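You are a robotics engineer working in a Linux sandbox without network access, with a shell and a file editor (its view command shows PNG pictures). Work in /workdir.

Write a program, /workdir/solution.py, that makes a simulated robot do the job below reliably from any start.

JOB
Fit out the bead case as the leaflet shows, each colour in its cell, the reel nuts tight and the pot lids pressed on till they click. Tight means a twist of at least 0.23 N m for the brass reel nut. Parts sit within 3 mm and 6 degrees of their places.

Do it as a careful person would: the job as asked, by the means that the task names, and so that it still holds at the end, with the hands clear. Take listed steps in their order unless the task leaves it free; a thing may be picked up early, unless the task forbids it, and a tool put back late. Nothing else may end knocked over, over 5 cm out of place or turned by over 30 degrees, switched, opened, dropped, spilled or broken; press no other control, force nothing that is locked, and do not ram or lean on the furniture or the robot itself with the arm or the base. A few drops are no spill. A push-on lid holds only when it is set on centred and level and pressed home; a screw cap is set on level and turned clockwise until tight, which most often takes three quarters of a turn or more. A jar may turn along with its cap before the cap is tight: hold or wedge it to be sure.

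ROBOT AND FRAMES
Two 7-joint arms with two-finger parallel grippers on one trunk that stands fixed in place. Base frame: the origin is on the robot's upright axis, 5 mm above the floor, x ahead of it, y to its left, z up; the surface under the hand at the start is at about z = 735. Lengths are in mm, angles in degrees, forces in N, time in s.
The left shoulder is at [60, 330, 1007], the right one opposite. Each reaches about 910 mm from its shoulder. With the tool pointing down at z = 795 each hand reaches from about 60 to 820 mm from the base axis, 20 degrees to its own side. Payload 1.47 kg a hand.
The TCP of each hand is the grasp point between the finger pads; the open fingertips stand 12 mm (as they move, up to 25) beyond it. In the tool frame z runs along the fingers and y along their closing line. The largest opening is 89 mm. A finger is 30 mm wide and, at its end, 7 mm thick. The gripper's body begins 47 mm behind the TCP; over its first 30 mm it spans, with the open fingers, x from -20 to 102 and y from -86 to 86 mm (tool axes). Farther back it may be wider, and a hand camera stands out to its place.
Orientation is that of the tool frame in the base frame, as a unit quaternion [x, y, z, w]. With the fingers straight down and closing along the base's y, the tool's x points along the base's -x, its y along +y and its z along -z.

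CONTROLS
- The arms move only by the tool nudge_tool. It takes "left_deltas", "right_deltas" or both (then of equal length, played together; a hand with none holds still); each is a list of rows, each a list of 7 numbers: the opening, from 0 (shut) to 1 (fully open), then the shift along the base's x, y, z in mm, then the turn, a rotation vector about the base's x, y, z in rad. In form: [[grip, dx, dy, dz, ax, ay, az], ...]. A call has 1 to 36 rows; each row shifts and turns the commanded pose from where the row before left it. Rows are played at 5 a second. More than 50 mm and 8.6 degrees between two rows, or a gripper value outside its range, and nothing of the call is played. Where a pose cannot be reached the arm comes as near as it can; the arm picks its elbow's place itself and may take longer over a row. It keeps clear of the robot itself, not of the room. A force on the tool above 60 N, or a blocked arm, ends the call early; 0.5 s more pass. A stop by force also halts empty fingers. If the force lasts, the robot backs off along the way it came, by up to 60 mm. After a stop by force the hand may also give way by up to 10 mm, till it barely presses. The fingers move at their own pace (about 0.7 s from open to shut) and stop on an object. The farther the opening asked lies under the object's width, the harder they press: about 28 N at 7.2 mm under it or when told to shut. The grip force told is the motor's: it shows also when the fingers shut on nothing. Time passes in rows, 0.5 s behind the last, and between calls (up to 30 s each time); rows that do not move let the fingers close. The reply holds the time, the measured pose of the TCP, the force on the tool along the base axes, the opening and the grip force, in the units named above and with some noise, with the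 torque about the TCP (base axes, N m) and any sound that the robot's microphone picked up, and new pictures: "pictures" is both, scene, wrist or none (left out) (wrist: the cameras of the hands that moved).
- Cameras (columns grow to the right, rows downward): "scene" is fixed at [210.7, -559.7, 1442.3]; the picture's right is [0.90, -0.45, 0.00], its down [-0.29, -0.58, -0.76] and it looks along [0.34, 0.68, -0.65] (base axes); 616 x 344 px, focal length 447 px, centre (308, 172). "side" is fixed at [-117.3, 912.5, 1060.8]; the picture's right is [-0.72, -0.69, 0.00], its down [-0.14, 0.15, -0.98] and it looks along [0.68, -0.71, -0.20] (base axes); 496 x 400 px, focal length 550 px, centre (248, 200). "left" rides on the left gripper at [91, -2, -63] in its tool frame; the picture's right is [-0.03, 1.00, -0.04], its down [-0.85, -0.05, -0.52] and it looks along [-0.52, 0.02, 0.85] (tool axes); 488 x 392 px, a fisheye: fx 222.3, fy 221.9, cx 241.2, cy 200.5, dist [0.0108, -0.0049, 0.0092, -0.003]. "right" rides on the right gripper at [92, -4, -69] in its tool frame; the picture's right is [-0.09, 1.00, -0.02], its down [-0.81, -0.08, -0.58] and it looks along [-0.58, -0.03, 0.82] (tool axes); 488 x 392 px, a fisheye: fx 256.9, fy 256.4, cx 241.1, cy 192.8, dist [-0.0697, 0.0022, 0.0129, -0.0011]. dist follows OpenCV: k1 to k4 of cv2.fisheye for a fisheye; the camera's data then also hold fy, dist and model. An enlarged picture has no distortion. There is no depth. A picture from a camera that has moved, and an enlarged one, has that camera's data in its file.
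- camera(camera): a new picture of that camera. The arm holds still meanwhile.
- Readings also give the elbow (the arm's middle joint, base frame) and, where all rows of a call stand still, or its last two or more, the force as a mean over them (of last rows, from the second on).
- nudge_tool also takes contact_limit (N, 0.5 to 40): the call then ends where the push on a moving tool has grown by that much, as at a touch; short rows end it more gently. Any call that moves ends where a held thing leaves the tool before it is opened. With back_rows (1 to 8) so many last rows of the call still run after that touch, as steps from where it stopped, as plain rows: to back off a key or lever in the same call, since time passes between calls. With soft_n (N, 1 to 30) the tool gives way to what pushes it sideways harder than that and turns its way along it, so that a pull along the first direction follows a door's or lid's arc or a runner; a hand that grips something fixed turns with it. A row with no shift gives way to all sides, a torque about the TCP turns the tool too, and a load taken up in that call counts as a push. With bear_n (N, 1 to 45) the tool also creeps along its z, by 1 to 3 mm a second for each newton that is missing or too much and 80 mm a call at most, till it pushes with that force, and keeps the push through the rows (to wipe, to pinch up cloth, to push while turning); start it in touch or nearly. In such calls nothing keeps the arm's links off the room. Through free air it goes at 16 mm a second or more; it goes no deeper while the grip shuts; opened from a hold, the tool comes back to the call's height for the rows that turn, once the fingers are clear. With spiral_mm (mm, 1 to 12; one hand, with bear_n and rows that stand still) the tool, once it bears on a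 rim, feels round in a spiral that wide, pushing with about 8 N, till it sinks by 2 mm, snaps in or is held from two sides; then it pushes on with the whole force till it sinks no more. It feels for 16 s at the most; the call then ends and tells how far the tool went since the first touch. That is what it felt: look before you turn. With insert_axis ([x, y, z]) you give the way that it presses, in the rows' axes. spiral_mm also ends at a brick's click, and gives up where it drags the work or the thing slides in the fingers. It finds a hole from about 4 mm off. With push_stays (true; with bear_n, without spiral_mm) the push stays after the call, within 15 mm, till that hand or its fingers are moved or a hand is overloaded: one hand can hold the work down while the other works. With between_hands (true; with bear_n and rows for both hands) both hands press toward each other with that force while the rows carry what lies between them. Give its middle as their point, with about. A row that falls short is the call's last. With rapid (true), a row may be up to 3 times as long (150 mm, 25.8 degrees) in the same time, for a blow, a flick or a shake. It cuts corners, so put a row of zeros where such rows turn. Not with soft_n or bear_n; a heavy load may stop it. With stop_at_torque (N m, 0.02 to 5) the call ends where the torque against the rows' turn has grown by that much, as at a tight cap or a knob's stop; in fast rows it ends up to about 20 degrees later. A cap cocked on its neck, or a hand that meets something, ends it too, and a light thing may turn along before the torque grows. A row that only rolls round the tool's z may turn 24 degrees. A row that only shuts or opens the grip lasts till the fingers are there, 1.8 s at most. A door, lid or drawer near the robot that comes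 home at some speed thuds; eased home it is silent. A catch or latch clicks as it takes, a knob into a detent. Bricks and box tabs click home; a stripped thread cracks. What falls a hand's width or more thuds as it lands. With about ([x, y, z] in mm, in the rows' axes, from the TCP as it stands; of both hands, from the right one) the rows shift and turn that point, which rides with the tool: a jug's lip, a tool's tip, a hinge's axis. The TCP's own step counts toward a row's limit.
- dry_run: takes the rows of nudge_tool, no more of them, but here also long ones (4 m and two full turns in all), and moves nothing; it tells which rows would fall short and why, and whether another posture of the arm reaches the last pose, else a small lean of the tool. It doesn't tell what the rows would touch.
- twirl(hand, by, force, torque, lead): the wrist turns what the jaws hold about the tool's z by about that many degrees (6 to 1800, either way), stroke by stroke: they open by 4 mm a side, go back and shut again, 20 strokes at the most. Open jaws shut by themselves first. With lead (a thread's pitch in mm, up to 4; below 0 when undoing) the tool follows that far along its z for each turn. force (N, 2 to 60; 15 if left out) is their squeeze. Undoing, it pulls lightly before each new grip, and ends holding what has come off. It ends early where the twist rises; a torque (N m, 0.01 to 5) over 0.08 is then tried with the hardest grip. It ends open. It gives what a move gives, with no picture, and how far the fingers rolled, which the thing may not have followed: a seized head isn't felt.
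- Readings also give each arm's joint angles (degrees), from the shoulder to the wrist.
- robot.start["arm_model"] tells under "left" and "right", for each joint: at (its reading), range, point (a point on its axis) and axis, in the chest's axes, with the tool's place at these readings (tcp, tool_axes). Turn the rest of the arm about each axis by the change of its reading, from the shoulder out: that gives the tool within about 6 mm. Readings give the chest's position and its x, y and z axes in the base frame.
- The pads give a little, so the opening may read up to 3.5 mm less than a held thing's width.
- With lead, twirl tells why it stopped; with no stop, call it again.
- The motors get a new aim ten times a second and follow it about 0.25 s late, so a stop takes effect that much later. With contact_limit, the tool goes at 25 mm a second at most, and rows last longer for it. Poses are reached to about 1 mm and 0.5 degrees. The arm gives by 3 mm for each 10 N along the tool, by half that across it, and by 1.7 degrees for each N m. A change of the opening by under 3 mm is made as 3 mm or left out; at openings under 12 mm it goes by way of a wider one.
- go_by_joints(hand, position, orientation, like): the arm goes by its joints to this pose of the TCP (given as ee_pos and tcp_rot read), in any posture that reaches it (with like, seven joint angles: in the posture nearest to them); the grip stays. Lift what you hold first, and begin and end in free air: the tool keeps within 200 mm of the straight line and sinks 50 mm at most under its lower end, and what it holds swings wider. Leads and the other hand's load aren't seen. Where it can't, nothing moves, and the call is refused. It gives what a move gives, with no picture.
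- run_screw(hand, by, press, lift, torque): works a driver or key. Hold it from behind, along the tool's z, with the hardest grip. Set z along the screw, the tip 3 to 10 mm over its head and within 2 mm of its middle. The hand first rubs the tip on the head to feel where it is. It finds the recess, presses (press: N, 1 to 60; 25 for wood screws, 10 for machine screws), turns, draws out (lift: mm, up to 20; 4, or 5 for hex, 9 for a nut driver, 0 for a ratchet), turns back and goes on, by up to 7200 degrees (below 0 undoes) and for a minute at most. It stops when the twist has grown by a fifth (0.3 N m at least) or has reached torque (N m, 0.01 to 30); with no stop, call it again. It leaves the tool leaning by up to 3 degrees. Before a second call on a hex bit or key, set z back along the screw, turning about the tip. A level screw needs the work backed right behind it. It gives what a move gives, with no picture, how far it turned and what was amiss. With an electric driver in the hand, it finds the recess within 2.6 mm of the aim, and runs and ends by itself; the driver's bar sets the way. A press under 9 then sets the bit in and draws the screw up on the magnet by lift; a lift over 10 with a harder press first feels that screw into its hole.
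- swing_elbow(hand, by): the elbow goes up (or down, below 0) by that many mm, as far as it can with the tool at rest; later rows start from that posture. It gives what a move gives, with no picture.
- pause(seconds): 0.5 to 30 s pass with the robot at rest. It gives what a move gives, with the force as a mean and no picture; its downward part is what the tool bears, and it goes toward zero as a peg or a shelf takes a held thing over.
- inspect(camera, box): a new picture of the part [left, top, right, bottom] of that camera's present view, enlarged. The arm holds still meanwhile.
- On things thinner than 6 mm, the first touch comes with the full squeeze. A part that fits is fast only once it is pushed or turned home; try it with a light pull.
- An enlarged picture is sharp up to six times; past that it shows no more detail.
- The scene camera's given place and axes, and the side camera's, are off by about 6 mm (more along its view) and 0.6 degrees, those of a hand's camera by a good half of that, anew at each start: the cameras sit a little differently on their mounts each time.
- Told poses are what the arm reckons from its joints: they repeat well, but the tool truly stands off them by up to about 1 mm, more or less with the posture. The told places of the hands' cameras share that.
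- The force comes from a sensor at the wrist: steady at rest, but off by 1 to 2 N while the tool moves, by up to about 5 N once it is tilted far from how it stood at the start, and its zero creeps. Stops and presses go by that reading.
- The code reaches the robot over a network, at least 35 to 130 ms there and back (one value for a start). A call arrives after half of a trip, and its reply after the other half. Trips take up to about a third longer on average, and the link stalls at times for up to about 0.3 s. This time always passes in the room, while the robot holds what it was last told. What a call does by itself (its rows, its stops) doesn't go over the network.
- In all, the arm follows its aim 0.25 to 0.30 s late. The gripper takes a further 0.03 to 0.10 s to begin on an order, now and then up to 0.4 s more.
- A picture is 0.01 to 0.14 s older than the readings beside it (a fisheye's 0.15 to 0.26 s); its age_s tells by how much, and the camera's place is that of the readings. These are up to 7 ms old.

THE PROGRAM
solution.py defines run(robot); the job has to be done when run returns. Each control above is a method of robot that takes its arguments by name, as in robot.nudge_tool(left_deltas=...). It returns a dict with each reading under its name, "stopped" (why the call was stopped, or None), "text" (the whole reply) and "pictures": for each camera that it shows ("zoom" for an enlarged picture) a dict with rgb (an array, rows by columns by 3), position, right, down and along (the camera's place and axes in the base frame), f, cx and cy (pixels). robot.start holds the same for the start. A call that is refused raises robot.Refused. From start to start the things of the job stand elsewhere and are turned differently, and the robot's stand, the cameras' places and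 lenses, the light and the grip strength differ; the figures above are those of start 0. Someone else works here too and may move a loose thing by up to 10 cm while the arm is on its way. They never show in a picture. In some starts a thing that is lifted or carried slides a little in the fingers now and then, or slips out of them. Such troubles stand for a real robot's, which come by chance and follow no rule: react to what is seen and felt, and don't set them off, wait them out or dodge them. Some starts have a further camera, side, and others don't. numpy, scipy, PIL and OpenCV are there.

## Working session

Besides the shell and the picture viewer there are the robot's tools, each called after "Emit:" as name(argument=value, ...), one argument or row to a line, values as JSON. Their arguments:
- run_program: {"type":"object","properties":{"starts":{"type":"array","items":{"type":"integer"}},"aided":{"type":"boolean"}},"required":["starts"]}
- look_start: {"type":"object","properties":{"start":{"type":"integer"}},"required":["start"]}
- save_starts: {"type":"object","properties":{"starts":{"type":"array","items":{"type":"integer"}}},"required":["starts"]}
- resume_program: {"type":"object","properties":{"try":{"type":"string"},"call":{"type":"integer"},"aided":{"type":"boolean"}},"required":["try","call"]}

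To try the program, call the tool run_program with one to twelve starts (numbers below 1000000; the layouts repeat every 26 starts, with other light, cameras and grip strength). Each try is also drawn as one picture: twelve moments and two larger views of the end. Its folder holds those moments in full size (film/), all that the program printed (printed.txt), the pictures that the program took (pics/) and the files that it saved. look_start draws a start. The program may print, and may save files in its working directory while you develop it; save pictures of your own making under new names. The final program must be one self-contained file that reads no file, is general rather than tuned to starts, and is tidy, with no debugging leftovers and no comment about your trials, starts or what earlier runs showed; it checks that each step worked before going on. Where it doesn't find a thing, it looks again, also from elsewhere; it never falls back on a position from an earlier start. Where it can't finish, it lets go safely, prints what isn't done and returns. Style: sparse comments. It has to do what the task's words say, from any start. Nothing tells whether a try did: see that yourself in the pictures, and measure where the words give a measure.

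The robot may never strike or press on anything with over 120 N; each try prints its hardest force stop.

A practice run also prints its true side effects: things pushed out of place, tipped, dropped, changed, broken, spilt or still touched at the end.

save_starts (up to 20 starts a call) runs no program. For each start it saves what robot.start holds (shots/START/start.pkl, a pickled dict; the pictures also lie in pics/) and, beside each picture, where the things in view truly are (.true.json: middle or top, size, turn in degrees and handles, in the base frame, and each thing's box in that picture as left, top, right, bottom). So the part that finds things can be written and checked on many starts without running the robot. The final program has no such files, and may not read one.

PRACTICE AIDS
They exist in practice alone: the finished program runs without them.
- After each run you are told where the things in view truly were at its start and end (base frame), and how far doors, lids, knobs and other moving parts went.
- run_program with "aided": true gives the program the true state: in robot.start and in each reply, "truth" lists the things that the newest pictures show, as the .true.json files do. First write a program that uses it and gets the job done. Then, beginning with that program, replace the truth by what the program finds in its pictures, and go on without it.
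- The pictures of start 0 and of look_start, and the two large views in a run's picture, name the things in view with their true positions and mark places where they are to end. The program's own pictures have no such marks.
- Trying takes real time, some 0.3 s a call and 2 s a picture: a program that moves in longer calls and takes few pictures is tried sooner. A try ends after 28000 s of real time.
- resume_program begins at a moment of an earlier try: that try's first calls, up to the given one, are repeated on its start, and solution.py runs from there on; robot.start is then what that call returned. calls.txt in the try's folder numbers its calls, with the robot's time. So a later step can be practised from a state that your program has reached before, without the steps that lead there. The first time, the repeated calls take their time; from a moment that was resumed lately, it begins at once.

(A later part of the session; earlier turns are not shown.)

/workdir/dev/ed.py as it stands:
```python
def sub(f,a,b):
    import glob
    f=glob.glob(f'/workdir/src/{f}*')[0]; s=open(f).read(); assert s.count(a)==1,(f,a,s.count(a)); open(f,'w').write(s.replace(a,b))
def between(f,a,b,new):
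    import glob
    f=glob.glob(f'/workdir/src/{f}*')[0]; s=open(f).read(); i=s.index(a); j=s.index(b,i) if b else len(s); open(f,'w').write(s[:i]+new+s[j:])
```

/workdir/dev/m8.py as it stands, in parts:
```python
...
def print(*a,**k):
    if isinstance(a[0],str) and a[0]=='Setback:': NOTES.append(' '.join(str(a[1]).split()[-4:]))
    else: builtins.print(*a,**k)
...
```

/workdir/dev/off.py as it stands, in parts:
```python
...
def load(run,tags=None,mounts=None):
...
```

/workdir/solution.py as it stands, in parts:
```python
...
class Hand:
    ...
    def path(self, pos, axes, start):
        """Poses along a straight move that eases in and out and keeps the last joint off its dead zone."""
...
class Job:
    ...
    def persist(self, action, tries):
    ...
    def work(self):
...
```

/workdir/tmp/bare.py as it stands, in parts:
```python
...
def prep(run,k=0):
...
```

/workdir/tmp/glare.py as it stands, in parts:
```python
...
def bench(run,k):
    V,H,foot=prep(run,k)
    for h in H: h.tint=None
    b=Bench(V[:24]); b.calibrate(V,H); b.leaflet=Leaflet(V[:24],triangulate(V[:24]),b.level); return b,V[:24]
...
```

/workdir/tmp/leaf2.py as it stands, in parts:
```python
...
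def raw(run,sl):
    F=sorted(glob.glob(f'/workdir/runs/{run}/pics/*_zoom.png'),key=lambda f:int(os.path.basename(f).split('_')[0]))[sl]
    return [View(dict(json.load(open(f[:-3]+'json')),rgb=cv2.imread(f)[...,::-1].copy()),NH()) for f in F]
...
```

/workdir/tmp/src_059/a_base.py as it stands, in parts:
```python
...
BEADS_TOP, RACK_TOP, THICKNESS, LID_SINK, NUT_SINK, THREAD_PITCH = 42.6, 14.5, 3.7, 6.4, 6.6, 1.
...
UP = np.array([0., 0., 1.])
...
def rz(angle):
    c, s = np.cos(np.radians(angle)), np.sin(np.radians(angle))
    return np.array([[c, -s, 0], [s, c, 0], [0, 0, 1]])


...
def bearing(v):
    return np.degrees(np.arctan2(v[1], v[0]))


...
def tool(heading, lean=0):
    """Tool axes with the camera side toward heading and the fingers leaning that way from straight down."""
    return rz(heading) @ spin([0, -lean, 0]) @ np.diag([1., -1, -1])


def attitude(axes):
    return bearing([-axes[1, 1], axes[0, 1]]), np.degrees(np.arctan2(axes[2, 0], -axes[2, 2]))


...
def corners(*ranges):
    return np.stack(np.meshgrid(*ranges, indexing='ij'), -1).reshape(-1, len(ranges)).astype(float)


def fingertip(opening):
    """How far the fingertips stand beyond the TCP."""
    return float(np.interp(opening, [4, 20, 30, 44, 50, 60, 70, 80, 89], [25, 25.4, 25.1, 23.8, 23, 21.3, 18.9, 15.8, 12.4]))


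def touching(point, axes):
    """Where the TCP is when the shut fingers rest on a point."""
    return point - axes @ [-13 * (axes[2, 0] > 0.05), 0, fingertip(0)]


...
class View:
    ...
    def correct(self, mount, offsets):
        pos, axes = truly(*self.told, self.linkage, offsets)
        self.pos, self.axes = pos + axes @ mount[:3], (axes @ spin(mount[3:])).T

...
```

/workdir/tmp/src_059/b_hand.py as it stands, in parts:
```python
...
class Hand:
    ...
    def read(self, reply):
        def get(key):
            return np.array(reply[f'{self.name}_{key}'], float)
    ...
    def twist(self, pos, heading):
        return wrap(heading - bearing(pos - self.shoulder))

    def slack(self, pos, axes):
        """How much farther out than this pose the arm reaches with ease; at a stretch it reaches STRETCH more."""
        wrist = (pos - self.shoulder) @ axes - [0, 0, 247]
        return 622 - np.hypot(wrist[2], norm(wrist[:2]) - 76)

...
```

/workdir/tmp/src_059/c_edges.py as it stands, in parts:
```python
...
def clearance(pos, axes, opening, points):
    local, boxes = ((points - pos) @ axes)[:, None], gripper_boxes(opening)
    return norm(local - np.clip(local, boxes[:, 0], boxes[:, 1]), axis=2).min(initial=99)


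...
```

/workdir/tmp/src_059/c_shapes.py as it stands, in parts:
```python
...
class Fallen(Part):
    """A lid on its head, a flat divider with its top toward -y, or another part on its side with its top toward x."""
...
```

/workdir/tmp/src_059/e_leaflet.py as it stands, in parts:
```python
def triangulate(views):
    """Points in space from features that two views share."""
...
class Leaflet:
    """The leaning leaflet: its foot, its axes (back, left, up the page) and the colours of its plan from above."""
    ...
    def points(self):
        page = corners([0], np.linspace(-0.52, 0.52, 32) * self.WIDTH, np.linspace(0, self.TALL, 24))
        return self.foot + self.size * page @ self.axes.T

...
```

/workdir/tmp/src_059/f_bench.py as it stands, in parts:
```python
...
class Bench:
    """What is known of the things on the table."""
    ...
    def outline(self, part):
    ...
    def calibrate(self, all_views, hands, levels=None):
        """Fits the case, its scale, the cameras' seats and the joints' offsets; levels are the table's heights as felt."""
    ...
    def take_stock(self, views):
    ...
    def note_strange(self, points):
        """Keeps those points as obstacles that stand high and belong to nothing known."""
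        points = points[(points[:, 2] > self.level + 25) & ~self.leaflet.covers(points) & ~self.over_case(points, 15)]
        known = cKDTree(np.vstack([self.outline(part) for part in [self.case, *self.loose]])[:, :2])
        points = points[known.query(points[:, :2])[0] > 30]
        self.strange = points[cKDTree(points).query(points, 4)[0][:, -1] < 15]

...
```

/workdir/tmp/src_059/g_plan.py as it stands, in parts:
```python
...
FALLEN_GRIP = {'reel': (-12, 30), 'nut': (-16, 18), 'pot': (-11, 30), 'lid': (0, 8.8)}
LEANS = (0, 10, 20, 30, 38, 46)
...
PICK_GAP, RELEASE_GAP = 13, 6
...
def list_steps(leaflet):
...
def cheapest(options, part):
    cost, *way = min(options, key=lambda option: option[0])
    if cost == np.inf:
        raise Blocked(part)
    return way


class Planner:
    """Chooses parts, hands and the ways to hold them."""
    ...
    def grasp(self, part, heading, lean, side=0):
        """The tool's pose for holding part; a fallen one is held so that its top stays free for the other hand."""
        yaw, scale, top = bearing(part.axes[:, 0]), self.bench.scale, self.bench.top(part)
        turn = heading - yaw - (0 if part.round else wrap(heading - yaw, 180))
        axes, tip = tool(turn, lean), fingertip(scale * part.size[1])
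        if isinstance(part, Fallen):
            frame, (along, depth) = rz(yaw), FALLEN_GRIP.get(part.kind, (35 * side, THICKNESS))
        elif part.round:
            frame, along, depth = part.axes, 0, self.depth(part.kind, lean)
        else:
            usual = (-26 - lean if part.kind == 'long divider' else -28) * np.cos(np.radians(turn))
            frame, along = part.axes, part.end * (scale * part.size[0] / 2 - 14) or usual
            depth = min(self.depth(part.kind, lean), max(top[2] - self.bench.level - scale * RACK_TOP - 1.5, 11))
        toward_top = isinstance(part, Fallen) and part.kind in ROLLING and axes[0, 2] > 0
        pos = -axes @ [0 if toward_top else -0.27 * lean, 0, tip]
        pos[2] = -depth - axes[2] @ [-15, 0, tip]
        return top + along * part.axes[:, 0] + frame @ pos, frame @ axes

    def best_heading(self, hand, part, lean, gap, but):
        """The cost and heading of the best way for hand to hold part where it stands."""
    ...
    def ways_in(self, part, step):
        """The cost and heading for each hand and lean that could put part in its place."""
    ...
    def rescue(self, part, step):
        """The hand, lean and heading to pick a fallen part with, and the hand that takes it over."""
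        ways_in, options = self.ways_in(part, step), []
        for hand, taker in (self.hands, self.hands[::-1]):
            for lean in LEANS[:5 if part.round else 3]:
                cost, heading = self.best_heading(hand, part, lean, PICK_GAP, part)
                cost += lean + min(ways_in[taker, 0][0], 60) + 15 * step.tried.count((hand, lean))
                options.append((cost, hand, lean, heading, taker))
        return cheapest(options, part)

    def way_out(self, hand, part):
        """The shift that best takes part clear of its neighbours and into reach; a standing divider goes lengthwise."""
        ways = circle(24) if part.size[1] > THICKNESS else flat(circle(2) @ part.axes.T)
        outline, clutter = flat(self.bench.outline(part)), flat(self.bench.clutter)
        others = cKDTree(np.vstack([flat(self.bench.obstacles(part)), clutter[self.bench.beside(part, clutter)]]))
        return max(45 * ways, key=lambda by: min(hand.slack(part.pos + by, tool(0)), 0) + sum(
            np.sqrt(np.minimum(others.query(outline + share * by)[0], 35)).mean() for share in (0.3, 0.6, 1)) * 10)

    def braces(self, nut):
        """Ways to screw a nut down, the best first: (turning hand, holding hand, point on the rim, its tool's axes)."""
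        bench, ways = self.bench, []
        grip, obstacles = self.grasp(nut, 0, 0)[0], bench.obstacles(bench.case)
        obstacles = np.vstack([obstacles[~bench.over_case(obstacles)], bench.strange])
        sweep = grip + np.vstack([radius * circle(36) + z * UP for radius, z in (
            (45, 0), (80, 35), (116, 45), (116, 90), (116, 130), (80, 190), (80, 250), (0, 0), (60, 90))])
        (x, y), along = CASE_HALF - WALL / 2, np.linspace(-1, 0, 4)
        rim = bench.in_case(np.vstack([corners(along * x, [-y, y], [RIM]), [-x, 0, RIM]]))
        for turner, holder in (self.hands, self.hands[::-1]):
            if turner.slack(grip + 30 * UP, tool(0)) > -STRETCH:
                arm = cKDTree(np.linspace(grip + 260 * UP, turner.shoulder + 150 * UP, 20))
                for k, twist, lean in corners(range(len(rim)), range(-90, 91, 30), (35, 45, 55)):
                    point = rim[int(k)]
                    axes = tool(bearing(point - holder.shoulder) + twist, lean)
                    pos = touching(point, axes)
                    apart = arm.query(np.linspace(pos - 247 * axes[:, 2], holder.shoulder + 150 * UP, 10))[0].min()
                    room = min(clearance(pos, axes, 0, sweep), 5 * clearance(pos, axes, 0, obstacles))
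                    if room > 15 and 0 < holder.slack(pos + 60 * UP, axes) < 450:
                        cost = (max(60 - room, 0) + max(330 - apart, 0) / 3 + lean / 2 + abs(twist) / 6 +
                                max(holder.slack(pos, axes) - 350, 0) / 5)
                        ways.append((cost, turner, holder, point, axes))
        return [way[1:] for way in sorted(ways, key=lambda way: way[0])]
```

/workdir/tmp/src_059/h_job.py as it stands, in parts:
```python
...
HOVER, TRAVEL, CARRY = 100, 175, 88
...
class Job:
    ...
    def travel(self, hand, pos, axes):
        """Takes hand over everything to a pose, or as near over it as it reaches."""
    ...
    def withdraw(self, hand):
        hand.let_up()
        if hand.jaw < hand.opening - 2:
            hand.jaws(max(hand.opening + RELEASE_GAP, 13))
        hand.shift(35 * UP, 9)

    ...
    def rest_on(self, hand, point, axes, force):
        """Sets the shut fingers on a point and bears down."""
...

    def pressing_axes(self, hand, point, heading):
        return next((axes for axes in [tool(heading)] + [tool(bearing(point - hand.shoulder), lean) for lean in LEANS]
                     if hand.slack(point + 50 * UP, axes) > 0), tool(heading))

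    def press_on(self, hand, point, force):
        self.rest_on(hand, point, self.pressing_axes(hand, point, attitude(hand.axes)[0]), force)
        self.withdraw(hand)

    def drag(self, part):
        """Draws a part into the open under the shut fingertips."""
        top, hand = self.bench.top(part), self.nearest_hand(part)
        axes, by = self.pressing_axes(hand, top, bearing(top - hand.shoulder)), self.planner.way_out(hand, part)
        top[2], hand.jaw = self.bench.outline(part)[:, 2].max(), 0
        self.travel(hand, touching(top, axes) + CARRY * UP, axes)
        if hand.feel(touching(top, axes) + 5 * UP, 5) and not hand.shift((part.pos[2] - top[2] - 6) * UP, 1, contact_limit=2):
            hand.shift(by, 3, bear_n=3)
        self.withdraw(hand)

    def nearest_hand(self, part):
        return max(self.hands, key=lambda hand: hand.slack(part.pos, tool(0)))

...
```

View /workdir/tmp/b.png

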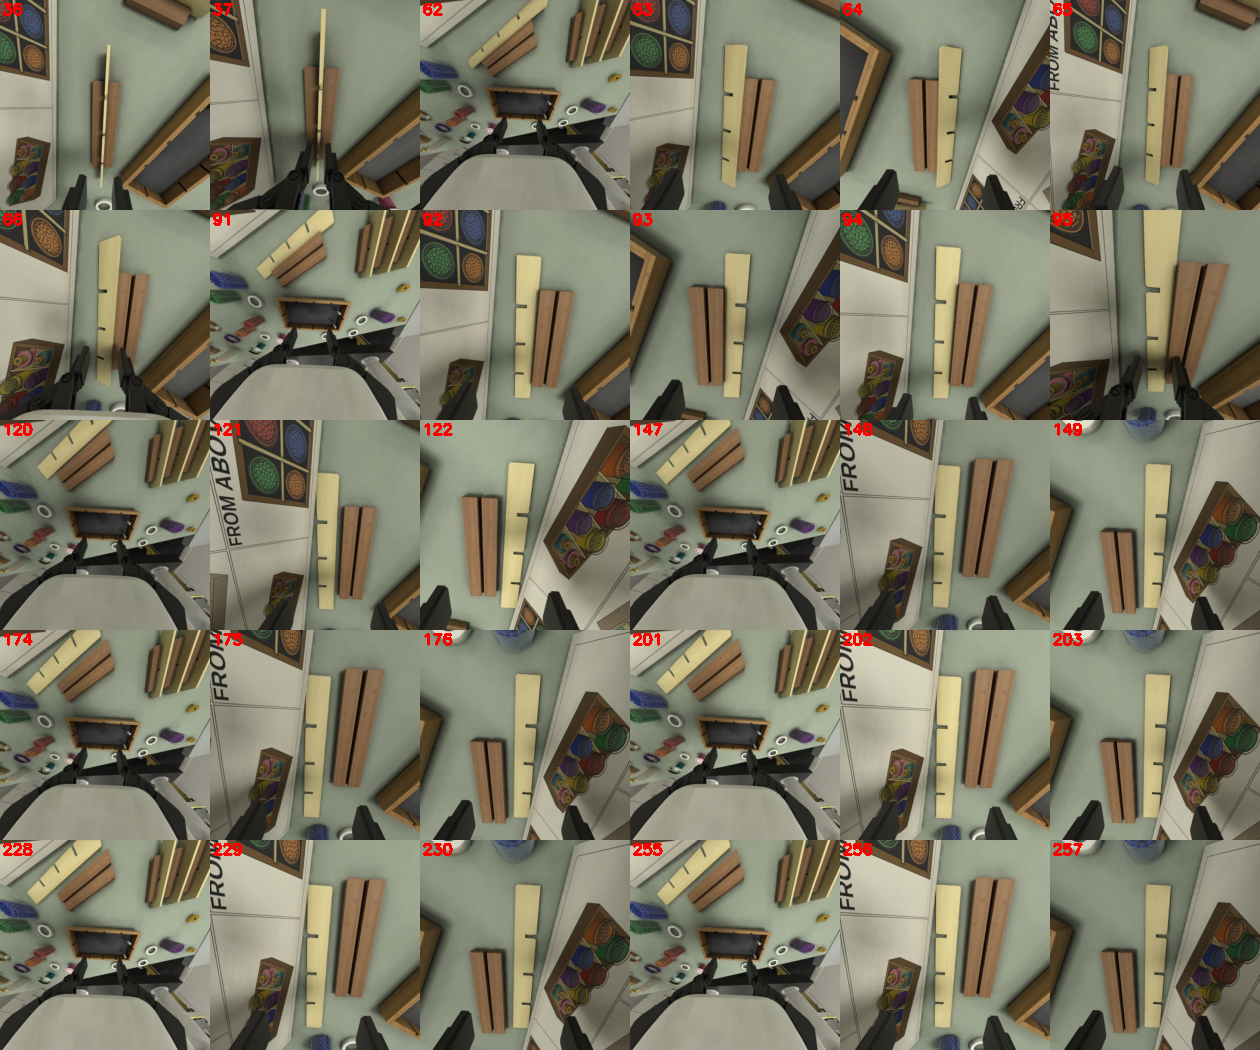

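```bash
cd /workdir && sed -n '286,300p;338,352p' runs/060_start219/calls.txt | tr '\n' ';'; echo; cat src/e_leaflet.py; grep -n "def clearance" -B12 -A22 src/a_base.py; grep -n "def touching" -A6 src/*.py; grep -n "class Part" -A62 src/c_shapes.py; ls dev; cat dev/build.sh
```

```text
286 560.5 s inspect;287 560.6 s inspect;288 563.0 s nudge_tool;289 563.1 s inspect;290 563.1 s inspect;291 565.6 s nudge_tool;292 565.6 s inspect;293 565.7 s inspect;294 568.3 s nudge_tool;295 568.4 s inspect;296 568.5 s inspect;297 570.9 s nudge_tool;298 570.9 s inspect;299 571.0 s inspect;300 573.4 s nudge_tool;338 660.5 s inspect;339 660.6 s inspect;340 663.0 s nudge_tool;341 663.1 s inspect;342 663.2 s inspect;343 665.6 s nudge_tool;344 665.7 s inspect;345 665.8 s inspect;346 668.4 s nudge_tool;347 668.5 s inspect;348 668.5 s inspect;349 671.0 s nudge_tool;350 671.0 s inspect;351 671.1 s inspect;352 673.5 s nudge_tool;


def triangulate(views):
    """Points in space from features that two views share."""
    sift, matcher, found, points = cv2.SIFT_create(500), cv2.BFMatcher(), [], [np.zeros((0, 3))]
    for view in views:
        keys, looks = sift.detectAndCompute(cv2.cvtColor(view.rgb, cv2.COLOR_RGB2GRAY), None)
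        if len(keys) > 1:
            found.append((view.pos, view.ray(np.array([k.pt for k in keys])), looks))
    for i, (eye, rays, looks) in enumerate(found):
        for other_eye, other_rays, other_looks in found[:i]:
            base = other_eye - eye
            if 100 < norm(base) < 320:
                pairs = np.array([(m.queryIdx, m.trainIdx) for m, second in matcher.knnMatch(looks, other_looks, 2)
                                  if m.distance < 0.8 * second.distance], int).reshape(-1, 2)
                a, b = rays[pairs[:, 0]], other_rays[pairs[:, 1]]
                normal = np.cross(a, b)
                depth = (np.cross(base, b) * normal).sum(1) / (normal ** 2).sum(1)
                meet = (abs(normal @ base) < 2 * norm(normal, axis=1)) & (depth > 100) & (depth < 800)
                points.append(eye + a[meet] * depth[meet, None])
    return np.vstack(points)


class Leaflet:
    """The leaning leaflet: its foot, its axes (back, left, up the page) and the colours of its plan from above."""
    LEAN, WIDTH, TALL, PLAN_AT, PLAN_SCALE = 30, 435, 340, -103, 0.56

    def __init__(self, views, points, level_z):
        self.score, self.colours = 0.45, None
        points = points[(points[:, 2] > level_z + 25) & (points[:, 0] > 600)] - level_z * UP
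        for _ in range(3):
            if len(points) < 12:
                break
            best, setback = (0,), points[:, 2] * np.tan(np.radians(self.LEAN))
            for yaw in np.arange(-50, 50, 0.5):
                depths = np.sort(points @ rz(yaw)[:, 0] - setback)
                counts = np.searchsorted(depths, depths + 6) - np.arange(len(depths))
                best = max(best, (counts.max(), yaw, depths[counts.argmax() + counts.max() // 2]))
            _, yaw, depth = best
            back, left, _ = (points @ rz(yaw)).T
            on_page = abs(back - setback - depth) < 7
            self.seek_plan(views, rz(yaw) @ [depth, np.median(left[on_page]), level_z], rz(yaw) @ spin([0, self.LEAN, 0]))
            points = points[~on_page]

    def seek_plan(self, views, foot, axes):
        page = level(np.array([50., 0, 0]), (60, 400), 1.25)[..., ::-1]
        image = blend(views, foot + page @ axes.T)
        image /= np.median(image[image.min(2) >= np.percentile(image.min(2), 60)], axis=0)
        offsets = level(0 * UP, (48, 84), 1.25)[..., 1::-1] * [-1, 1]
        for size in np.arange(0.88, 1.13, 0.02):
            plan = offsets / (size * self.PLAN_SCALE)
            out, r = (abs(plan) - CASE_HALF).max(2), norm(plan[:, :, None] - CELLS, axis=3)
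            score = (correlate(image.min(2), out > 0, out < 9, 0.05) +
                     correlate(image.max(2), r.min(2) < 21, r.min(2) < 26, 0.03)) / 2
            at = np.unravel_index(score.argmax(), score.shape)
            if score[at] > self.score:
                plan = (page - page[at])[..., 1:] * [-1, 1] / (size * self.PLAN_SCALE)
                paper = np.median(image[abs((abs(plan) - CASE_HALF).max(2) - 7) < 3], axis=0)
                self.colours = [np.median(image[abs(norm(plan - cell, axis=2) - middle) < half], axis=0) / paper
                                for cell, (middle, half) in zip(CELLS, ([(17, 2.5)] + [(0, 13)] * 3) * 2)]
                self.score, self.axes, self.size = score[at], axes, size
                self.foot = foot + axes[:, 1] * (page[at][1] - size * self.PLAN_AT)

    def points(self):
        page = corners([0], np.linspace(-0.52, 0.52, 32) * self.WIDTH, np.linspace(0, self.TALL, 24))
        return self.foot + self.size * page @ self.axes.T

    def hides(self, point, eye):
        a, b = (np.array([eye, point]) - self.foot) @ self.axes / self.size
        _, left, up = a + (b - a) * a[0] / (a[0] - b[0])
        return a[0] < 0 < b[0] and abs(left) < self.WIDTH / 2 and up < self.TALL

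    def covers(self, points):
        back, left, _ = np.moveaxis(flat(points - self.foot) @ self.axes, -1, 0)
        return (back > -10) & (abs(left) < self.size * self.WIDTH / 2 + back)
src/a_base.py:103:def touching(point, axes):
src/a_base.py-104-    """Where the TCP is when the shut fingers rest on a point."""
src/a_base.py-105-    return point - axes @ [-13 * (axes[2, 0] > 0.05), 0, fingertip(0)]
src/a_base.py-106-
src/a_base.py-107-
src/a_base.py-108-def truly(pos, axes, linkage, offsets):
src/a_base.py-109-    """Where a pose that the arm reckons truly is, given the offsets of its joints' readings."""
45:class Part:
46-    """A thing of the set; pos is the middle of its foot, and end tells by which end it is to be taken, if by any."""
47-
48-    def __init__(self, kind, pos, yaw=0, colour=(1, 1, 1)):
49-        self.kind, self.pos, self.axes, self.colour = kind, np.array(pos, float), rz(yaw), np.array(colour, float)
50-        self.seat, self.share, self.round, self.end = None, 0, kind in RADIUS, 0
51-        self.size = np.array([2 * {**RADIUS, **HALF_LENGTH}.get(kind, 0), WIDTH.get(kind, 0), HEIGHT[kind]])
52-
53-    def tilted(self, turn):
54-        self.axes = self.axes @ spin(turn)
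55-        self.pos = self.pos + self.size[2] * (UP - self.axes[:, 2])
56-        return self
57-
58-    def leeway(self):
59-        """How far off a first sighting may be, along and about the part's axes."""
60-        return [4, 4, 8, 12, 12, 0] if self.round else [6, 4, 8, 8 * (self.kind in HALF_LENGTH), 5, 8]
61-
62-    def roughness(self):
63-        return 0.45 if self.kind == 'pot' else 0.2 if self.kind in HALF_LENGTH else 0.12
64-
65-    def chroma(self):
66-        return (self.colour - self.colour.mean()) / norm(self.colour - self.colour.mean())
67-
68-    def edges(self, eye):
69-        top = HEIGHT[self.kind]
70-        if self.kind == 'case':
71-            return case_edges(eye)
72-        if self.kind == 'reel':
73-            return np.vstack([hoop(12.7, top, -LIGHT), hoop(19.5, top, LIGHT)])
74-        if self.kind == 'lid':
75-            return np.vstack([hoop(16.1, top, ANY), barrel(eye, RADIUS['lid'], 0, top - 0.8, ANY)])
76-        if self.kind == 'nut':
77-            return np.vstack([hoop(4, top, ANY, 20), barrel(eye, RADIUS['nut'], 0.8, top - 0.55, -YELLOW)])
78-        if self.kind == 'pot':
79-            return barrel(eye, 20.2, 5.5, BEADS_TOP, -self.chroma())
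80-        return divider_edges(eye, HALF_LENGTH[self.kind])
81-
82-
83-class Fallen(Part):
84-    """A lid on its head, a flat divider with its top toward -y, or another part on its side with its top toward x."""
85-
86-    def __init__(self, kind, pos, yaw=0, colour=(1, 1, 1)):
87-        super().__init__(kind, pos, yaw, colour)
88-        self.round = kind == 'lid'
89-        self.size = self.size[[0, 1, 2] if self.round else [2, 1, 0] if kind in RADIUS else [0, 2, 1]]
90-
91-    def roughness(self):
92-        return 0.45 if self.kind in ROLLING else 0.2
93-
94-    def edges(self, eye):
95-        along, across, half_up = np.diag(self.size / 2)
96-        if self.kind == 'lid':
97-            return np.vstack([hoop(20.7, self.size[2], LIGHT), hoop(RADIUS['lid'], self.size[2], -LIGHT)])
98-        if self.kind in HALF_LENGTH:
99-            return np.vstack([line(out - 0.9 * run + 2 * half_up, out + 0.9 * run + 2 * half_up, out, ANY, 20)
100-                              for out, run in ((along, across), (-along, across), (across, along), (-across, along))])
101-        eye = (eye + along - half_up)[::-1]
102-        radius, low, high = {'pot': (20.2, 2, 43), 'reel': (20.3, 2, 31.4), 'nut': (11, 0.6, 11.4)}[self.kind]
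103-        edges = barrel(eye, radius, low, high, -self.chroma())
104-        if self.kind == 'reel':
105-            flanges = barrel(eye, RADIUS['reel'], 0.4, 33, ANY)
106-            joins = [hoop(radius, z, ANY)[circle(48) @ eye > radius] for z in (low, high)]
107-            edges = np.vstack([edges[edges[:, 5] != 0], flanges[flanges[:, 5] == 0], *joins])
a1.py
a2.py
a3.py
a4.py
at.py
b1.py
b2.py
build.sh
c1.py
cal.py
chk.py
crop.py
dims.py
dims2.py
e1.py
e10.py
e11.py
e12.py
e13.py
e14.py
e15.py
e16.py
e2.py
e3.py
e4.py
e5.py
e6.py
e7.py
e8.py
e9.py
ed.py
m1.py
m2.py
m3.py
m4.py
m5.py
m6.py
m7.py
m8.py
multi.sh
off.py
q1.py
q2.py
q3.py
raw.py
replay.py
score.py
sh.py
shares.py
show.py
slides.py
stat.py
sum.py
t1.py
t2.py
t3.py
t4.py
truth.py
v0.py
wrap.py
x0.py
x1.py
x2.py
x3.py
#!/bin/bash
# build.sh main [run call]
cd /workdir; cat src/*.py dev/wrap.py dev/$1.py > solution.py
if [ -n "$2" ]; then python - "$2" "$3" <<'P'
import sys,pickle,base64
D=pickle.load(open('/workdir/runs/'+sys.argv[1]+'/log.pkl','rb')); n=int(sys.argv[2])
open('/workdir/solution.py','a').write(f"\nSTATE_N={n}\nSTATE={base64.b64encode(D['check'][n])!r}\n")
P
fi
python -m pyflakes solution.py 2>/dev/null | grep -v "STATE\|imported but\|redefinition"; python -c "import ast;ast.parse(open('/workdir/solution.py').read())"
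```

```bash
cd /workdir && grep -h "def clearance" -B3 -A16 src/*.py; grep -h "def fingertip" -A4 src/*.py;  grep -h "^def tool" -A14 src/*.py; awk '$3!="inspect"{printf "%s:%s ",$1,$2}' runs/060_start219/calls.txt >/dev/null; sed -n '322,336p;372,386p' runs/060_start219/calls.txt | awk '{printf "%s:%s:%s ",$1,$2,substr($4,1,2)}'; echo; cat dev/m8.py | cut -c1-220; cat > tmp/s219b.py <<'E'
exec(open('/workdir/tmp/bare.py').read())
run='060_start219'
V,H,foot=prep(run,0)
for h in H: h.tint=None
b=Bench(V[:24]); b.calibrate(V,H); P=triangulate(V[:24]); b.leaflet=Leaflet(V[:24],P,b.level); b.take_stock(V[:24]); b.note_strange(P)
W=raw(run,slice(258,282))
for i,v in enumerate(W): v.hand=H[i//12]; v.correct(v.hand.mount,v.hand.offsets)
b.take_stock(W); pickle.dump(b,open('/workdir/tmp/b219.pkl','wb')); print(b.level,b.scale,b.leaflet.foot,bearing(b.leaflet.axes[:,1]),b.leaflet.size,len(b.strange))
E
python tmp/s219b.py
```

```text
    return np.concatenate([half, np.sort(half * [1, -1, 1], axis=1)])


def clearance(pos, axes, opening, points):
    local, boxes = ((points - pos) @ axes)[:, None], gripper_boxes(opening)
    return norm(local - np.clip(local, boxes[:, 0], boxes[:, 1]), axis=2).min(initial=99)


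def seen(view, points):
    """Which points lie in the picture and are not behind the camera's own fingers."""
    pixels = view.project(points)
    good = ((pixels > 2) & (pixels < np.array(view.rgb.shape[1::-1]) - 3)).all(-1)
    pos, axes, opening = view.tool
    eye, rays = (view.pos - pos) @ axes, (points - view.pos) @ axes + 1e-9
    for low, high in gripper_boxes(opening):
        if high[0] < eye[0]:
            a, b = (low - 1 - eye) / rays, (high + 1 - eye) / rays
            enter, leave = np.minimum(a, b).max(-1), np.maximum(a, b).min(-1)
            good &= (enter > leave) | (enter > 1) | (leave < 0)
    return good
def fingertip(opening):
    """How far the fingertips stand beyond the TCP."""
    return float(np.interp(opening, [4, 20, 30, 44, 50, 60, 70, 80, 89], [25, 25.4, 25.1, 23.8, 23, 21.3, 18.9, 15.8, 12.4]))


def tool(heading, lean=0):
    """Tool axes with the camera side toward heading and the fingers leaning that way from straight down."""
    return rz(heading) @ spin([0, -lean, 0]) @ np.diag([1., -1, -1])


def attitude(axes):
    return bearing([-axes[1, 1], axes[0, 1]]), np.degrees(np.arctan2(axes[2, 0], -axes[2, 2]))


def circle(count):
    a = np.linspace(0, 2 * np.pi, count, endpoint=False)
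    return np.c_[np.cos(a), np.sin(a), 0 * a]


def corners(*ranges):
322:613.2:go 323:618.0:nu 324:618.1:in 325:628.9:nu 326:628.9:in 327:634.8:nu 328:634.8:in 329:636.4:nu 330:638.4:nu 331:643.2:nu 332:644.4:go 333:649.5:nu 334:653.0:nu 335:654.0:nu 336:655.4:nu 372:690.8:in 373:690.9:in 374:712.0:go 375:716.8:nu 376:716.9:in 377:728.2:nu 378:728.2:in 379:734.1:nu 380:734.1:in 381:735.7:nu 382:737.7:nu 383:742.6:nu 384:743.8:go 385:748.8:nu 386:752.5:nu 
_do=Job.do_step
def do_step(self):
    checkpoint(self); say('STEP',self.steps[0].name,SPY[0].n); _do(self)
Job.do_step=do_step
_rec=Job.recover
def recover(self,e):
    say('TROUBLE',type(e).__name__,e); _rec(self,e)
    if self.bench: say('loose',[(p.kind,p.pos.round()) for p in self.bench.loose])
Job.recover=recover
_gb=Job.get_bearings
def get_bearings(self):
    _gb(self); b=self.bench
    say('case',b.case.pos,bearing(b.case.axes[:,0]),b.scale,[h.mount for h in self.hands])
    say('loose',[(p.kind,p.pos.round()) for p in b.loose])
Job.get_bearings=get_bearings
import builtins
NOTES=[]
def print(*a,**k):
    if isinstance(a[0],str) and a[0]=='Setback:': NOTES.append(' '.join(str(a[1]).split()[-4:]))
    else: builtins.print(*a,**k)
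_lu=Job.line_up; RNG=[None]
def line_up(self,hand,step):
    RNG[0]=RNG[0] or np.random.default_rng(int(abs(self.robot.start['left_ee_pos'][0]*10))); r=RNG[0]; b=self.bench
    if not getattr(step,'dropped',0):
        step.dropped=1
        if r.random()<{'long divider':.0,'short divider':.15,'reel':.4,'nut':.4,'pot':.25,'lid':.3}[step.kind]:
            near=sorted(b.loose,key=lambda p:norm(p.pos-hand.pos))
            if near and r.random()<.6: p=near[0].pos+r.uniform(15,38)*rz(r.uniform(0,360))[:,0]; on=near[0].kind
            else: p=b.in_case([*r.uniform(-1.1,1.1,2)*CASE_HALF,0]); on='case'
            p[2]=b.level+CARRY-hand.axes[2]@hand.hold[0]
            self.travel(hand,p,tool(bearing(p-hand.shoulder),attitude(hand.axes)[1])); say('DROP',step.kind,on,hand.pos,SPY[0].n)
            hand.load=None; hand.jaws(hand.opening+8); hand.rest(6); checkpoint(self); say('DROPPED',SPY[0].n); raise Lost(f'drop on {on} @{SPY[0].n}')
    return _lu(self,hand,step)
Job.line_up=line_up
def main(job):
    job.persist(job.get_bearings,3); fails=0
    while job.steps and fails<2:
        s=job.steps[0]; NOTES.clear(); ok=job.persist(job.do_step,6)
        if NOTES: print(s.name,'OK' if ok else 'FAIL','|'.join(NOTES))
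        if not ok:
            fails+=1; job.persist(job.free_hands,2)
            job.steps=[t for t in job.steps[1:] if norm(flat(t.seat-s.seat))>5]
748.9511657656069 0.9817036155563632 [768.64 103.57 748.95] 103.5 1.04 73
```

```bash
cd /workdir && cat > tmp/e.py <<'E'
exec(open('/workdir/dev/ed.py').read())
sub('g_',"""            frame, (along, depth) = rz(yaw), FALLEN_GRIP.get(part.kind, (35 * side, THICKNESS))
""","""            frame, (along, depth) = rz(yaw), FALLEN_GRIP.get(part.kind, ((at_end or 35) * side, THICKNESS))
""")
sub('g_',"""        axes, tip = tool(turn, lean), fingertip(scale * part.size[1])
""","""        axes, tip, at_end = tool(turn, lean), fingertip(scale * part.size[1]), part.end * (scale * part.size[0] / 2 - 14)
""")
sub('g_',"part.axes, part.end * (scale * part.size[0] / 2 - 14) or usual","part.axes, at_end or usual")
between('g_',"""        for hand, taker in (self.hands, self.hands[::-1]):
            for lean in LEANS[:5""","    def way_out",
"""        for part.end in (0, 1) if part.kind == 'long divider' else (0,):
            for hand, taker in (self.hands, self.hands[::-1]):
                for lean in LEANS[:5 if part.round else 3]:
                    cost, heading = self.best_heading(hand, part, lean, PICK_GAP, part)
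                    cost += lean + 6 * part.end + min(ways_in[taker, 0][0], 60) + 15 * step.tried.count((hand, lean))
                    options.append((cost, part.end, hand, lean, heading, taker))
        part.end, *way = cheapest(options, part)
        return way

""")
sub('g_',"    def braces(self, nut):",'''    def pressing_axes(self, hand, points, part):
        """The tool's axes that leave the most room while the shut fingers rest on these points of part."""
        obstacles, outward = self.bench.obstacles(part), bearing(points[0] - hand.shoulder)

        def merit(axes):
            room = min(clearance(touching(point, axes), axes, 0, obstacles) for point in points)
            return min(room, 15) + min(hand.slack(points[0] + 50 * UP, axes), 0) + np.trace(axes.T @ tool(outward))
        return max((tool(outward + twist, lean) for twist in range(-120, 121, 30) for lean in LEANS), key=merit)

    def braces(self, nut):''')
between('h_',"    def pressing_axes(self, hand, point, heading):","        self.travel(hand, touching(top, axes) + CARRY",
'''    def press_on(self, hand, point, force):
        ways = [tool(attitude(hand.axes)[0])] + [tool(bearing(point - hand.shoulder), lean) for lean in LEANS]
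        self.rest_on(hand, point, next((axes for axes in ways if hand.slack(point + 50 * UP, axes) > 0), ways[0]), force)
        self.withdraw(hand)

    def drag(self, part):
        """Draws a part into the open under the shut fingertips."""
        top, hand = self.bench.top(part), self.nearest_hand(part)
        top[2], hand.jaw, by = self.bench.outline(part)[:, 2].max(), 0, self.planner.way_out(hand, part)
        axes = self.planner.pressing_axes(hand, [top, top + by], part)
''')
E
python tmp/e.py; cat > tmp/s219c.py <<'E'
exec(open('/workdir/tmp/bare.py').read())
b=pickle.load(open('/workdir/tmp/b219.pkl','rb'))
class R: start=pickle.load(open(glob.glob('/workdir/shots/*/start.pkl')[0],'rb'))
H=[Hand(R,'left'),Hand(R,'right')]; P=Planner(b,H); step=list_steps(b.leaflet)[0]
for yaw in (-69,111):
  for p0 in ((738,126),(730,172)):
    p=Fallen('long divider',[*p0,b.level],yaw)
    for k in range(6):
        try: w=P.rescue(p,step); print(yaw,p.pos.round(),'OK',w[0].name,w[1:3],p.end,round(P.best_heading(w[0],p,w[1],13,p)[0],1)); break
        except Blocked:
            h=max(H,key=lambda h:h.slack(p.pos,tool(0))); by=P.way_out(h,p); top=b.top(p); ax=P.pressing_axes(h,[top,top+by],p)
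            up=tool(bearing(top-h.shoulder))
            print(yaw,p.pos.round(),'drag',h.name,by.round(),np.round(attitude(ax)),round(clearance(touching(top,ax),ax,0,b.obstacles(p))),'upright',round(clearance(touching(top,up),up,0,b.leaflet.points()))); p.pos+=by
E
python tmp/s219c.py
```

```text
-69 [738. 126. 749.] drag left [-12.  43.   0.] [-47.  38.] 4 upright 0
-69 [726. 169. 749.] drag left [-12.  43.   0.] [-44.  38.] 4 upright 0
-69 [715. 213. 749.] drag left [-12.  43.   0.] [50. 46.] 5 upright 0
-69 [703. 256. 749.] drag left [-12.  43.   0.] [-7.  0.] 0 upright 0
-69 [691. 300. 749.] drag left [ 0. 45.  0.] [-3.  0.] 0 upright 0
-69 [691. 345. 749.] drag left [-12.  43.   0.] [31. 20.] 1 upright 0
-69 [730. 172. 749.] drag left [-12.  43.   0.] [-43.  38.] 2 upright 0
-69 [718. 215. 749.] drag left [-12.  43.   0.] [-40.  30.] 2 upright 0
-69 [707. 259. 749.] drag left [-12.  43.   0.] [-6.  0.] 0 upright 0
-69 [695. 302. 749.] drag left [-12.  43.   0.] [-2.  0.] 0 upright 0
-69 [683. 346. 749.] drag left [ 0. 45.  0.] [31. 10.] 4 upright 0
-69 [683. 391. 749.] drag left [-22.  39.   0.] [36. 20.] 14 upright 23
111 [738. 126. 749.] drag left [-12.  43.   0.] [-47.  38.] 4 upright 0
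111 [726. 169. 749.] drag left [-12.  43.   0.] [-44.  38.] 4 upright 0
111 [715. 213. 749.] drag left [-12.  43.   0.] [50. 46.] 5 upright 0
111 [703. 256. 749.] drag left [-12.  43.   0.] [-7.  0.] 0 upright 0
111 [691. 300. 749.] drag left [ 0. 45.  0.] [-3.  0.] 0 upright 0
111 [691. 345. 749.] OK left [0, np.float64(291.0)] 1 1.4
111 [730. 172. 749.] drag left [-12.  43.   0.] [-43.  38.] 2 upright 0
111 [718. 215. 749.] drag left [-12.  43.   0.] [-40.  30.] 2 upright 0
111 [707. 259. 749.] drag left [-12.  43.   0.] [-6.  0.] 0 upright 0
111 [695. 302. 749.] drag left [-12.  43.   0.] [-2.  0.] 0 upright 0
111 [683. 346. 749.] OK left [0, np.float64(291.0)] 1 0.5
```

```bash
cd /workdir && grep -h "def gripper_boxes" -A12 src/*.py; grep -n "leaflet.points" src/*.py; cat > tmp/s219d.py <<'E'
exec(open('/workdir/tmp/s219c.py').read().split('for yaw')[0])
L=b.leaflet
for p0 in ((738,126),(730,172),(718,215),(707,259)):
    p=Fallen('long divider',[*p0,b.level],111)
    for p.end in (0,1):
      out=[]
      for heading in (111,-69):
        for lean in (0,10,20):
            pos,ax=P.grasp(p,heading,lean,1); op=b.scale*p.size[1]+13
            fine=L.foot+L.size*corners([0],np.linspace(-.52,.52,120)*L.WIDTH,np.linspace(0,L.TALL,100))@L.axes.T
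            out.append((heading,lean,round(clearance(pos,ax,op,fine)),round(clearance(pos,ax,op,b.obstacles(p))),round(H[0].twist(pos,heading)),round(H[0].slack(pos+45*UP,ax))))
      print(p0,p.end,round((pos-L.foot)@rz(13.5)[:,0]),out)
E
python tmp/s219d.py
```

```text
def gripper_boxes(opening):
    """The hand as boxes (low corner, high corner) in its tool frame."""
    tip, y = fingertip(opening), opening / 2
    wide = max(60, y + 42)
    half = np.array([[[-15, y, tip - 42], [15, y + 7, tip]], [[-7, y, tip - 42], [7, y + 14, tip - 11]],
                     [[-18, y, -60], [18, y + 27, tip - 41]], [[-20, 0, -80], [20, wide, tip - 58]],
                     [[-42, 0, -300], [48, 64, -58]], [[48, 0, -130], [112, 26, -45]]])
    return np.concatenate([half, np.sort(half * [1, -1, 1], axis=1)])


def clearance(pos, axes, opening, points):
    local, boxes = ((points - pos) @ axes)[:, None], gripper_boxes(opening)
    return norm(local - np.clip(local, boxes[:, 0], boxes[:, 1]), axis=2).min(initial=99)
src/f_bench.py:246:        return np.vstack([self.leaflet.points() - 15 * self.leaflet.axes[:, 0], *map(self.outline, parts)])
(738, 126) 0 -30 [(111, 0, 0, 0, 125, 8), (111, 10, 0, 0, 126, -20), (111, 20, 0, 0, 126, -49), (-69, 0, 0, 0, -55, 8), (-69, 10, 2, 0, -55, 33), (-69, 20, 2, 0, -55, 56)]
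(738, 126) 1 -38 [(111, 0, 6, 0, 121, 43), (111, 10, 4, 0, 121, 18), (111, 20, 2, 0, 121, -8), (-69, 0, 6, 0, -59, 43), (-69, 10, 9, 0, -59, 65), (-69, 20, 9, 0, -59, 84)]
(730, 172) 0 -27 [(111, 0, 0, 0, 122, 26), (111, 10, 0, 0, 122, 1), (111, 20, 0, 0, 122, -26), (-69, 0, 0, 0, -58, 26), (-69, 10, 0, 0, -58, 49), (-69, 20, 0, 0, -58, 69)]
(730, 172) 1 -35 [(111, 0, 4, 0, 117, 57), (111, 10, 2, 0, 117, 35), (111, 20, 0, 0, 117, 11), (-69, 0, 4, 0, -63, 57), (-69, 10, 7, 0, -63, 76), (-69, 20, 7, 0, -63, 93)]
(718, 215) 0 -28 [(111, 0, 0, 0, 118, 44), (111, 10, 0, 0, 118, 21), (111, 20, 0, 0, 119, -3), (-69, 0, 0, 0, -62, 44), (-69, 10, 1, 0, -62, 65), (-69, 20, 1, 0, -62, 82)]
(718, 215) 1 -37 [(111, 0, 5, 0, 113, 72), (111, 10, 3, 0, 113, 52), (111, 20, 1, 0, 113, 31), (-69, 0, 5, 0, -67, 72), (-69, 10, 8, 0, -67, 88), (-69, 20, 9, 0, -67, 102)]
(707, 259) 0 -29 [(111, 0, 0, 0, 114, 59), (111, 10, 0, 0, 115, 39), (111, 20, 0, 0, 115, 17), (-69, 0, 0, 0, -66, 59), (-69, 10, 1, 0, -66, 77), (-69, 20, 2, 0, -66, 92)]
(707, 259) 1 -37 [(111, 0, 14, 0, 109, 83), (111, 10, 9, 0, 109, 66), (111, 20, 2, 0, 109, 48), (-69, 0, 13, 0, -71, 83), (-69, 10, 17, 0, -71, 96), (-69, 20, 17, 0, -71, 107)]
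```

```bash
cd /workdir && cat > tmp/e.py <<'E'
exec(open('/workdir/dev/ed.py').read())
sub('f_',"""        return np.vstack([self.leaflet.points() - 15 * self.leaflet.axes[:, 0], *map(self.outline, parts)])
""","""        margin = 3 if isinstance(but, Fallen) else 15
        return np.vstack([self.leaflet.points() - margin * self.leaflet.axes[:, 0], *map(self.outline, parts)])
""")
E
python tmp/e.py; python tmp/s219c.py; cat > dev/r1.py <<'E'


def run(robot):
    for name in ('left', 'right'):
        if name not in robot.start['pictures']:
            robot.start['pictures'][name] = robot.camera(camera=name)['pictures'][name]
    job = Job(robot)
    _grip = job.grip
    def grip(hand, part, lean, heading, *a):
        print('grip', hand.name, type(part).__name__, part.pos.round(), part.end, lean, round(heading))
        _grip(hand, part, lean, heading, *a)
    job.grip = grip
    job.persist(job.get_bearings, 3)
    job.steps = job.steps[:1]
    job.work()
E
cat src/*.py dev/r1.py > solution.py
```

```text
-69 [738. 126. 749.] drag left [-22.  39.   0.] [13. 46.] 14 upright 0
-69 [716. 165. 749.] OK left [0, np.float64(-69.0)] 0 41.4
-69 [730. 172. 749.] drag left [-12.  43.   0.] [17. 46.] 11 upright 0
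-69 [718. 215. 749.] drag left [-12.  43.   0.] [50. 46.] 12 upright 0
-69 [707. 259. 749.] drag left [-12.  43.   0.] [-6.  0.] 0 upright 0
-69 [695. 302. 749.] drag left [ 0. 45.  0.] [-2.  0.] 0 upright 0
-69 [695. 347. 749.] drag left [-12.  43.   0.] [32. 20.] 4 upright 0
-69 [683. 391. 749.] drag left [-12.  43.   0.] [36.  0.] 17 upright 23
111 [738. 126. 749.] OK left [0, np.float64(291.0)] 1 30.0
111 [730. 172. 749.] OK left [0, np.float64(291.0)] 1 26.7
```

Emit:
resume_program(
  try="060_start219",
  call=597,
)

```text
start 219: the program ran to its end; ended at 2195 s after 774 calls; force stops 0; side effects: none; picture: runs/061_start219/film.png
truly, at the start (base frame, mm): oak bead case middle [527.0, 81.0, 776.0], turned -99.0 degrees; long divider middle [683.0, 107.0, 769.0], turned -69.0 degrees; short divider middle [690.0, -71.0, 769.0], turned -173.0 degrees; short divider middle [695.0, -111.0, 769.0], turned -173.0 degrees; short divider middle [700.0, -151.0, 769.0], turned -173.0 degrees; green bead pot middle [625.0, 365.0, 776.0], turned -155.0 degrees; red bead pot middle [521.0, 329.0, 776.0], turned -162.0 degrees; yellow bead pot middle [724.0, -225.0, 776.0], turned -18.0 degrees; orange bead pot middle [477.0, 405.0, 776.0], turned 5.0 degrees; blue bead pot middle [661.0, 310.0, 776.0], turned -72.0 degrees; purple bead pot middle [502.0, -179.0, 776.0], turned 88.0 degrees; teal cord reel middle [342.0, 426.0, 766.0], turned -99.0 degrees; pink cord reel middle [402.0, 264.0, 766.0], turned -154.0 degrees; white pot lid middle [680.0, 499.0, 755.0], turned -14.0 degrees; white pot lid middle [393.0, 30.0, 755.0], turned -179.0 degrees; white pot lid middle [414.0, 360.0, 755.0], turned -108.0 degrees
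truly, at the end (base frame, mm): oak bead case middle [527.0, 82.0, 776.0], turned -99.0 degrees; long divider middle [527.0, 82.0, 771.0], turned -99.0 degrees; short divider middle [690.0, -71.0, 769.0], turned -173.0 degrees; short divider middle [695.0, -111.0, 769.0], turned -173.0 degrees; short divider middle [700.0, -151.0, 769.0], turned -173.0 degrees; green bead pot middle [625.0, 365.0, 776.0], turned -155.0 degrees; red bead pot middle [521.0, 329.0, 776.0], turned -162.0 degrees; yellow bead pot middle [724.0, -225.0, 776.0], turned -18.0 degrees; orange bead pot middle [477.0, 405.0, 776.0], turned 5.0 degrees; blue bead pot middle [661.0, 310.0, 776.0], turned -72.0 degrees; purple bead pot middle [502.0, -179.0, 776.0], turned 88.0 degrees; teal cord reel middle [342.0, 426.0, 766.0], turned -99.0 degrees; pink cord reel middle [402.0, 264.0, 766.0], turned -154.0 degrees; white pot lid middle [680.0, 499.0, 755.0], turned -14.0 degrees; white pot lid middle [393.0, 30.0, 755.0], turned -179.0 degrees; white pot lid middle [414.0, 360.0, 755.0], turned -108.0 degrees
Setback: no long divider for this place is to be seen
grip left Fallen [730. 171. 750.] 1 0 291
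Setback: the long divider is not in its place
grip left Part [528.  86. 776.] 0 0 260
Setback: the long divider is not in its place
grip right Part [526.  67. 778.] 0 0 81
The bead case is fitted out.
```

Emit:
run_program(
  starts=[219],
)

```text
start 219: the program ran to its end; ended at 252 s after 129 calls; force stops 0; side effects: none; picture: runs/062_start219/film.png
truly, at the start (base frame, mm): oak bead case middle [527.0, 81.0, 776.0], turned -99.0 degrees; long divider middle [683.0, 107.0, 769.0], turned -69.0 degrees; short divider middle [690.0, -71.0, 769.0], turned -173.0 degrees; short divider middle [695.0, -111.0, 769.0], turned -173.0 degrees; short divider middle [700.0, -151.0, 769.0], turned -173.0 degrees; green bead pot middle [625.0, 365.0, 776.0], turned -155.0 degrees; red bead pot middle [521.0, 329.0, 776.0], turned -162.0 degrees; yellow bead pot middle [724.0, -225.0, 776.0], turned -18.0 degrees; orange bead pot middle [477.0, 405.0, 776.0], turned 5.0 degrees; blue bead pot middle [661.0, 310.0, 776.0], turned -72.0 degrees; purple bead pot middle [502.0, -179.0, 776.0], turned 88.0 degrees; teal cord reel middle [342.0, 426.0, 766.0], turned -99.0 degrees; pink cord reel middle [402.0, 264.0, 766.0], turned -154.0 degrees; white pot lid middle [680.0, 499.0, 755.0], turned -14.0 degrees; white pot lid middle [393.0, 30.0, 755.0], turned -179.0 degrees; white pot lid middle [414.0, 360.0, 755.0], turned -108.0 degrees
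truly, at the end (base frame, mm): oak bead case middle [527.0, 81.0, 776.0], turned -99.0 degrees; long divider middle [527.0, 82.0, 771.0], turned -99.0 degrees; short divider middle [690.0, -71.0, 769.0], turned -173.0 degrees; short divider middle [695.0, -111.0, 769.0], turned -173.0 degrees; short divider middle [700.0, -151.0, 769.0], turned -173.0 degrees; green bead pot middle [625.0, 365.0, 776.0], turned -155.0 degrees; red bead pot middle [521.0, 329.0, 776.0], turned -162.0 degrees; yellow bead pot middle [724.0, -225.0, 776.0], turned -18.0 degrees; orange bead pot middle [477.0, 405.0, 776.0], turned 5.0 degrees; blue bead pot middle [661.0, 310.0, 776.0], turned -72.0 degrees; purple bead pot middle [502.0, -179.0, 776.0], turned 88.0 degrees; teal cord reel middle [342.0, 426.0, 766.0], turned -99.0 degrees; pink cord reel middle [402.0, 264.0, 766.0], turned -154.0 degrees; white pot lid middle [680.0, 499.0, 755.0], turned -14.0 degrees; white pot lid middle [393.0, 30.0, 755.0], turned -179.0 degrees; white pot lid middle [414.0, 360.0, 755.0], turned -108.0 degrees
grip left Part [683. 107. 753.] 0 0 291
The bead case is fitted out.
```

```bash
cd /workdir && cat src/*.py > solution.py && cat > tmp/s219.py <<'E'
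exec(open('/workdir/tmp/bare.py').read())
run='061_start219'
F=sorted(glob.glob(f'/workdir/runs/{run}/pics/*_zoom.png'),key=lambda f:int(os.path.basename(f).split('_')[0]))
V=raw(run,slice(None)); N=[int(os.path.basename(f).split('_')[0]) for f in F]; k=sum(n<=642 for n in N) if len(V)>290 else 0
low=[i for i,v in enumerate(V) if v.pos[2]<1050 and i>k+35]
print(len(V),[(i,N[i]) for i in low])
ims=[]
for i in low[3:23]:
    im=cv2.resize(V[i].rgb,(250,250),interpolation=cv2.INTER_AREA).astype(np.uint8); cv2.putText(im,str(i),(2,14),0,0.5,(255,0,0),2); ims.append(im)
while len(ims)%5: ims.append(0*ims[0])
cv2.imwrite('/workdir/tmp/b.png',np.vstack([np.hstack(ims[i:i+5]) for i in range(0,len(ims),5)])[...,::-1])
E
python tmp/s219.py
```

```text
144 [(60, 776), (61, 780), (62, 782), (63, 784), (64, 812), (65, 814), (66, 854), (67, 856), (68, 900), (69, 902), (70, 943), (71, 945), (72, 1023), (97, 1067), (98, 1072), (99, 1074), (100, 1076), (101, 1078), (102, 1091), (103, 1093), (104, 1124), (105, 1126), (106, 1161), (107, 1163), (108, 1196), (109, 1198), (110, 1276), (111, 1292), (136, 1337), (137, 1339), (138, 1341), (139, 1346), (140, 1348), (141, 1361), (142, 1363), (143, 1429)]
```

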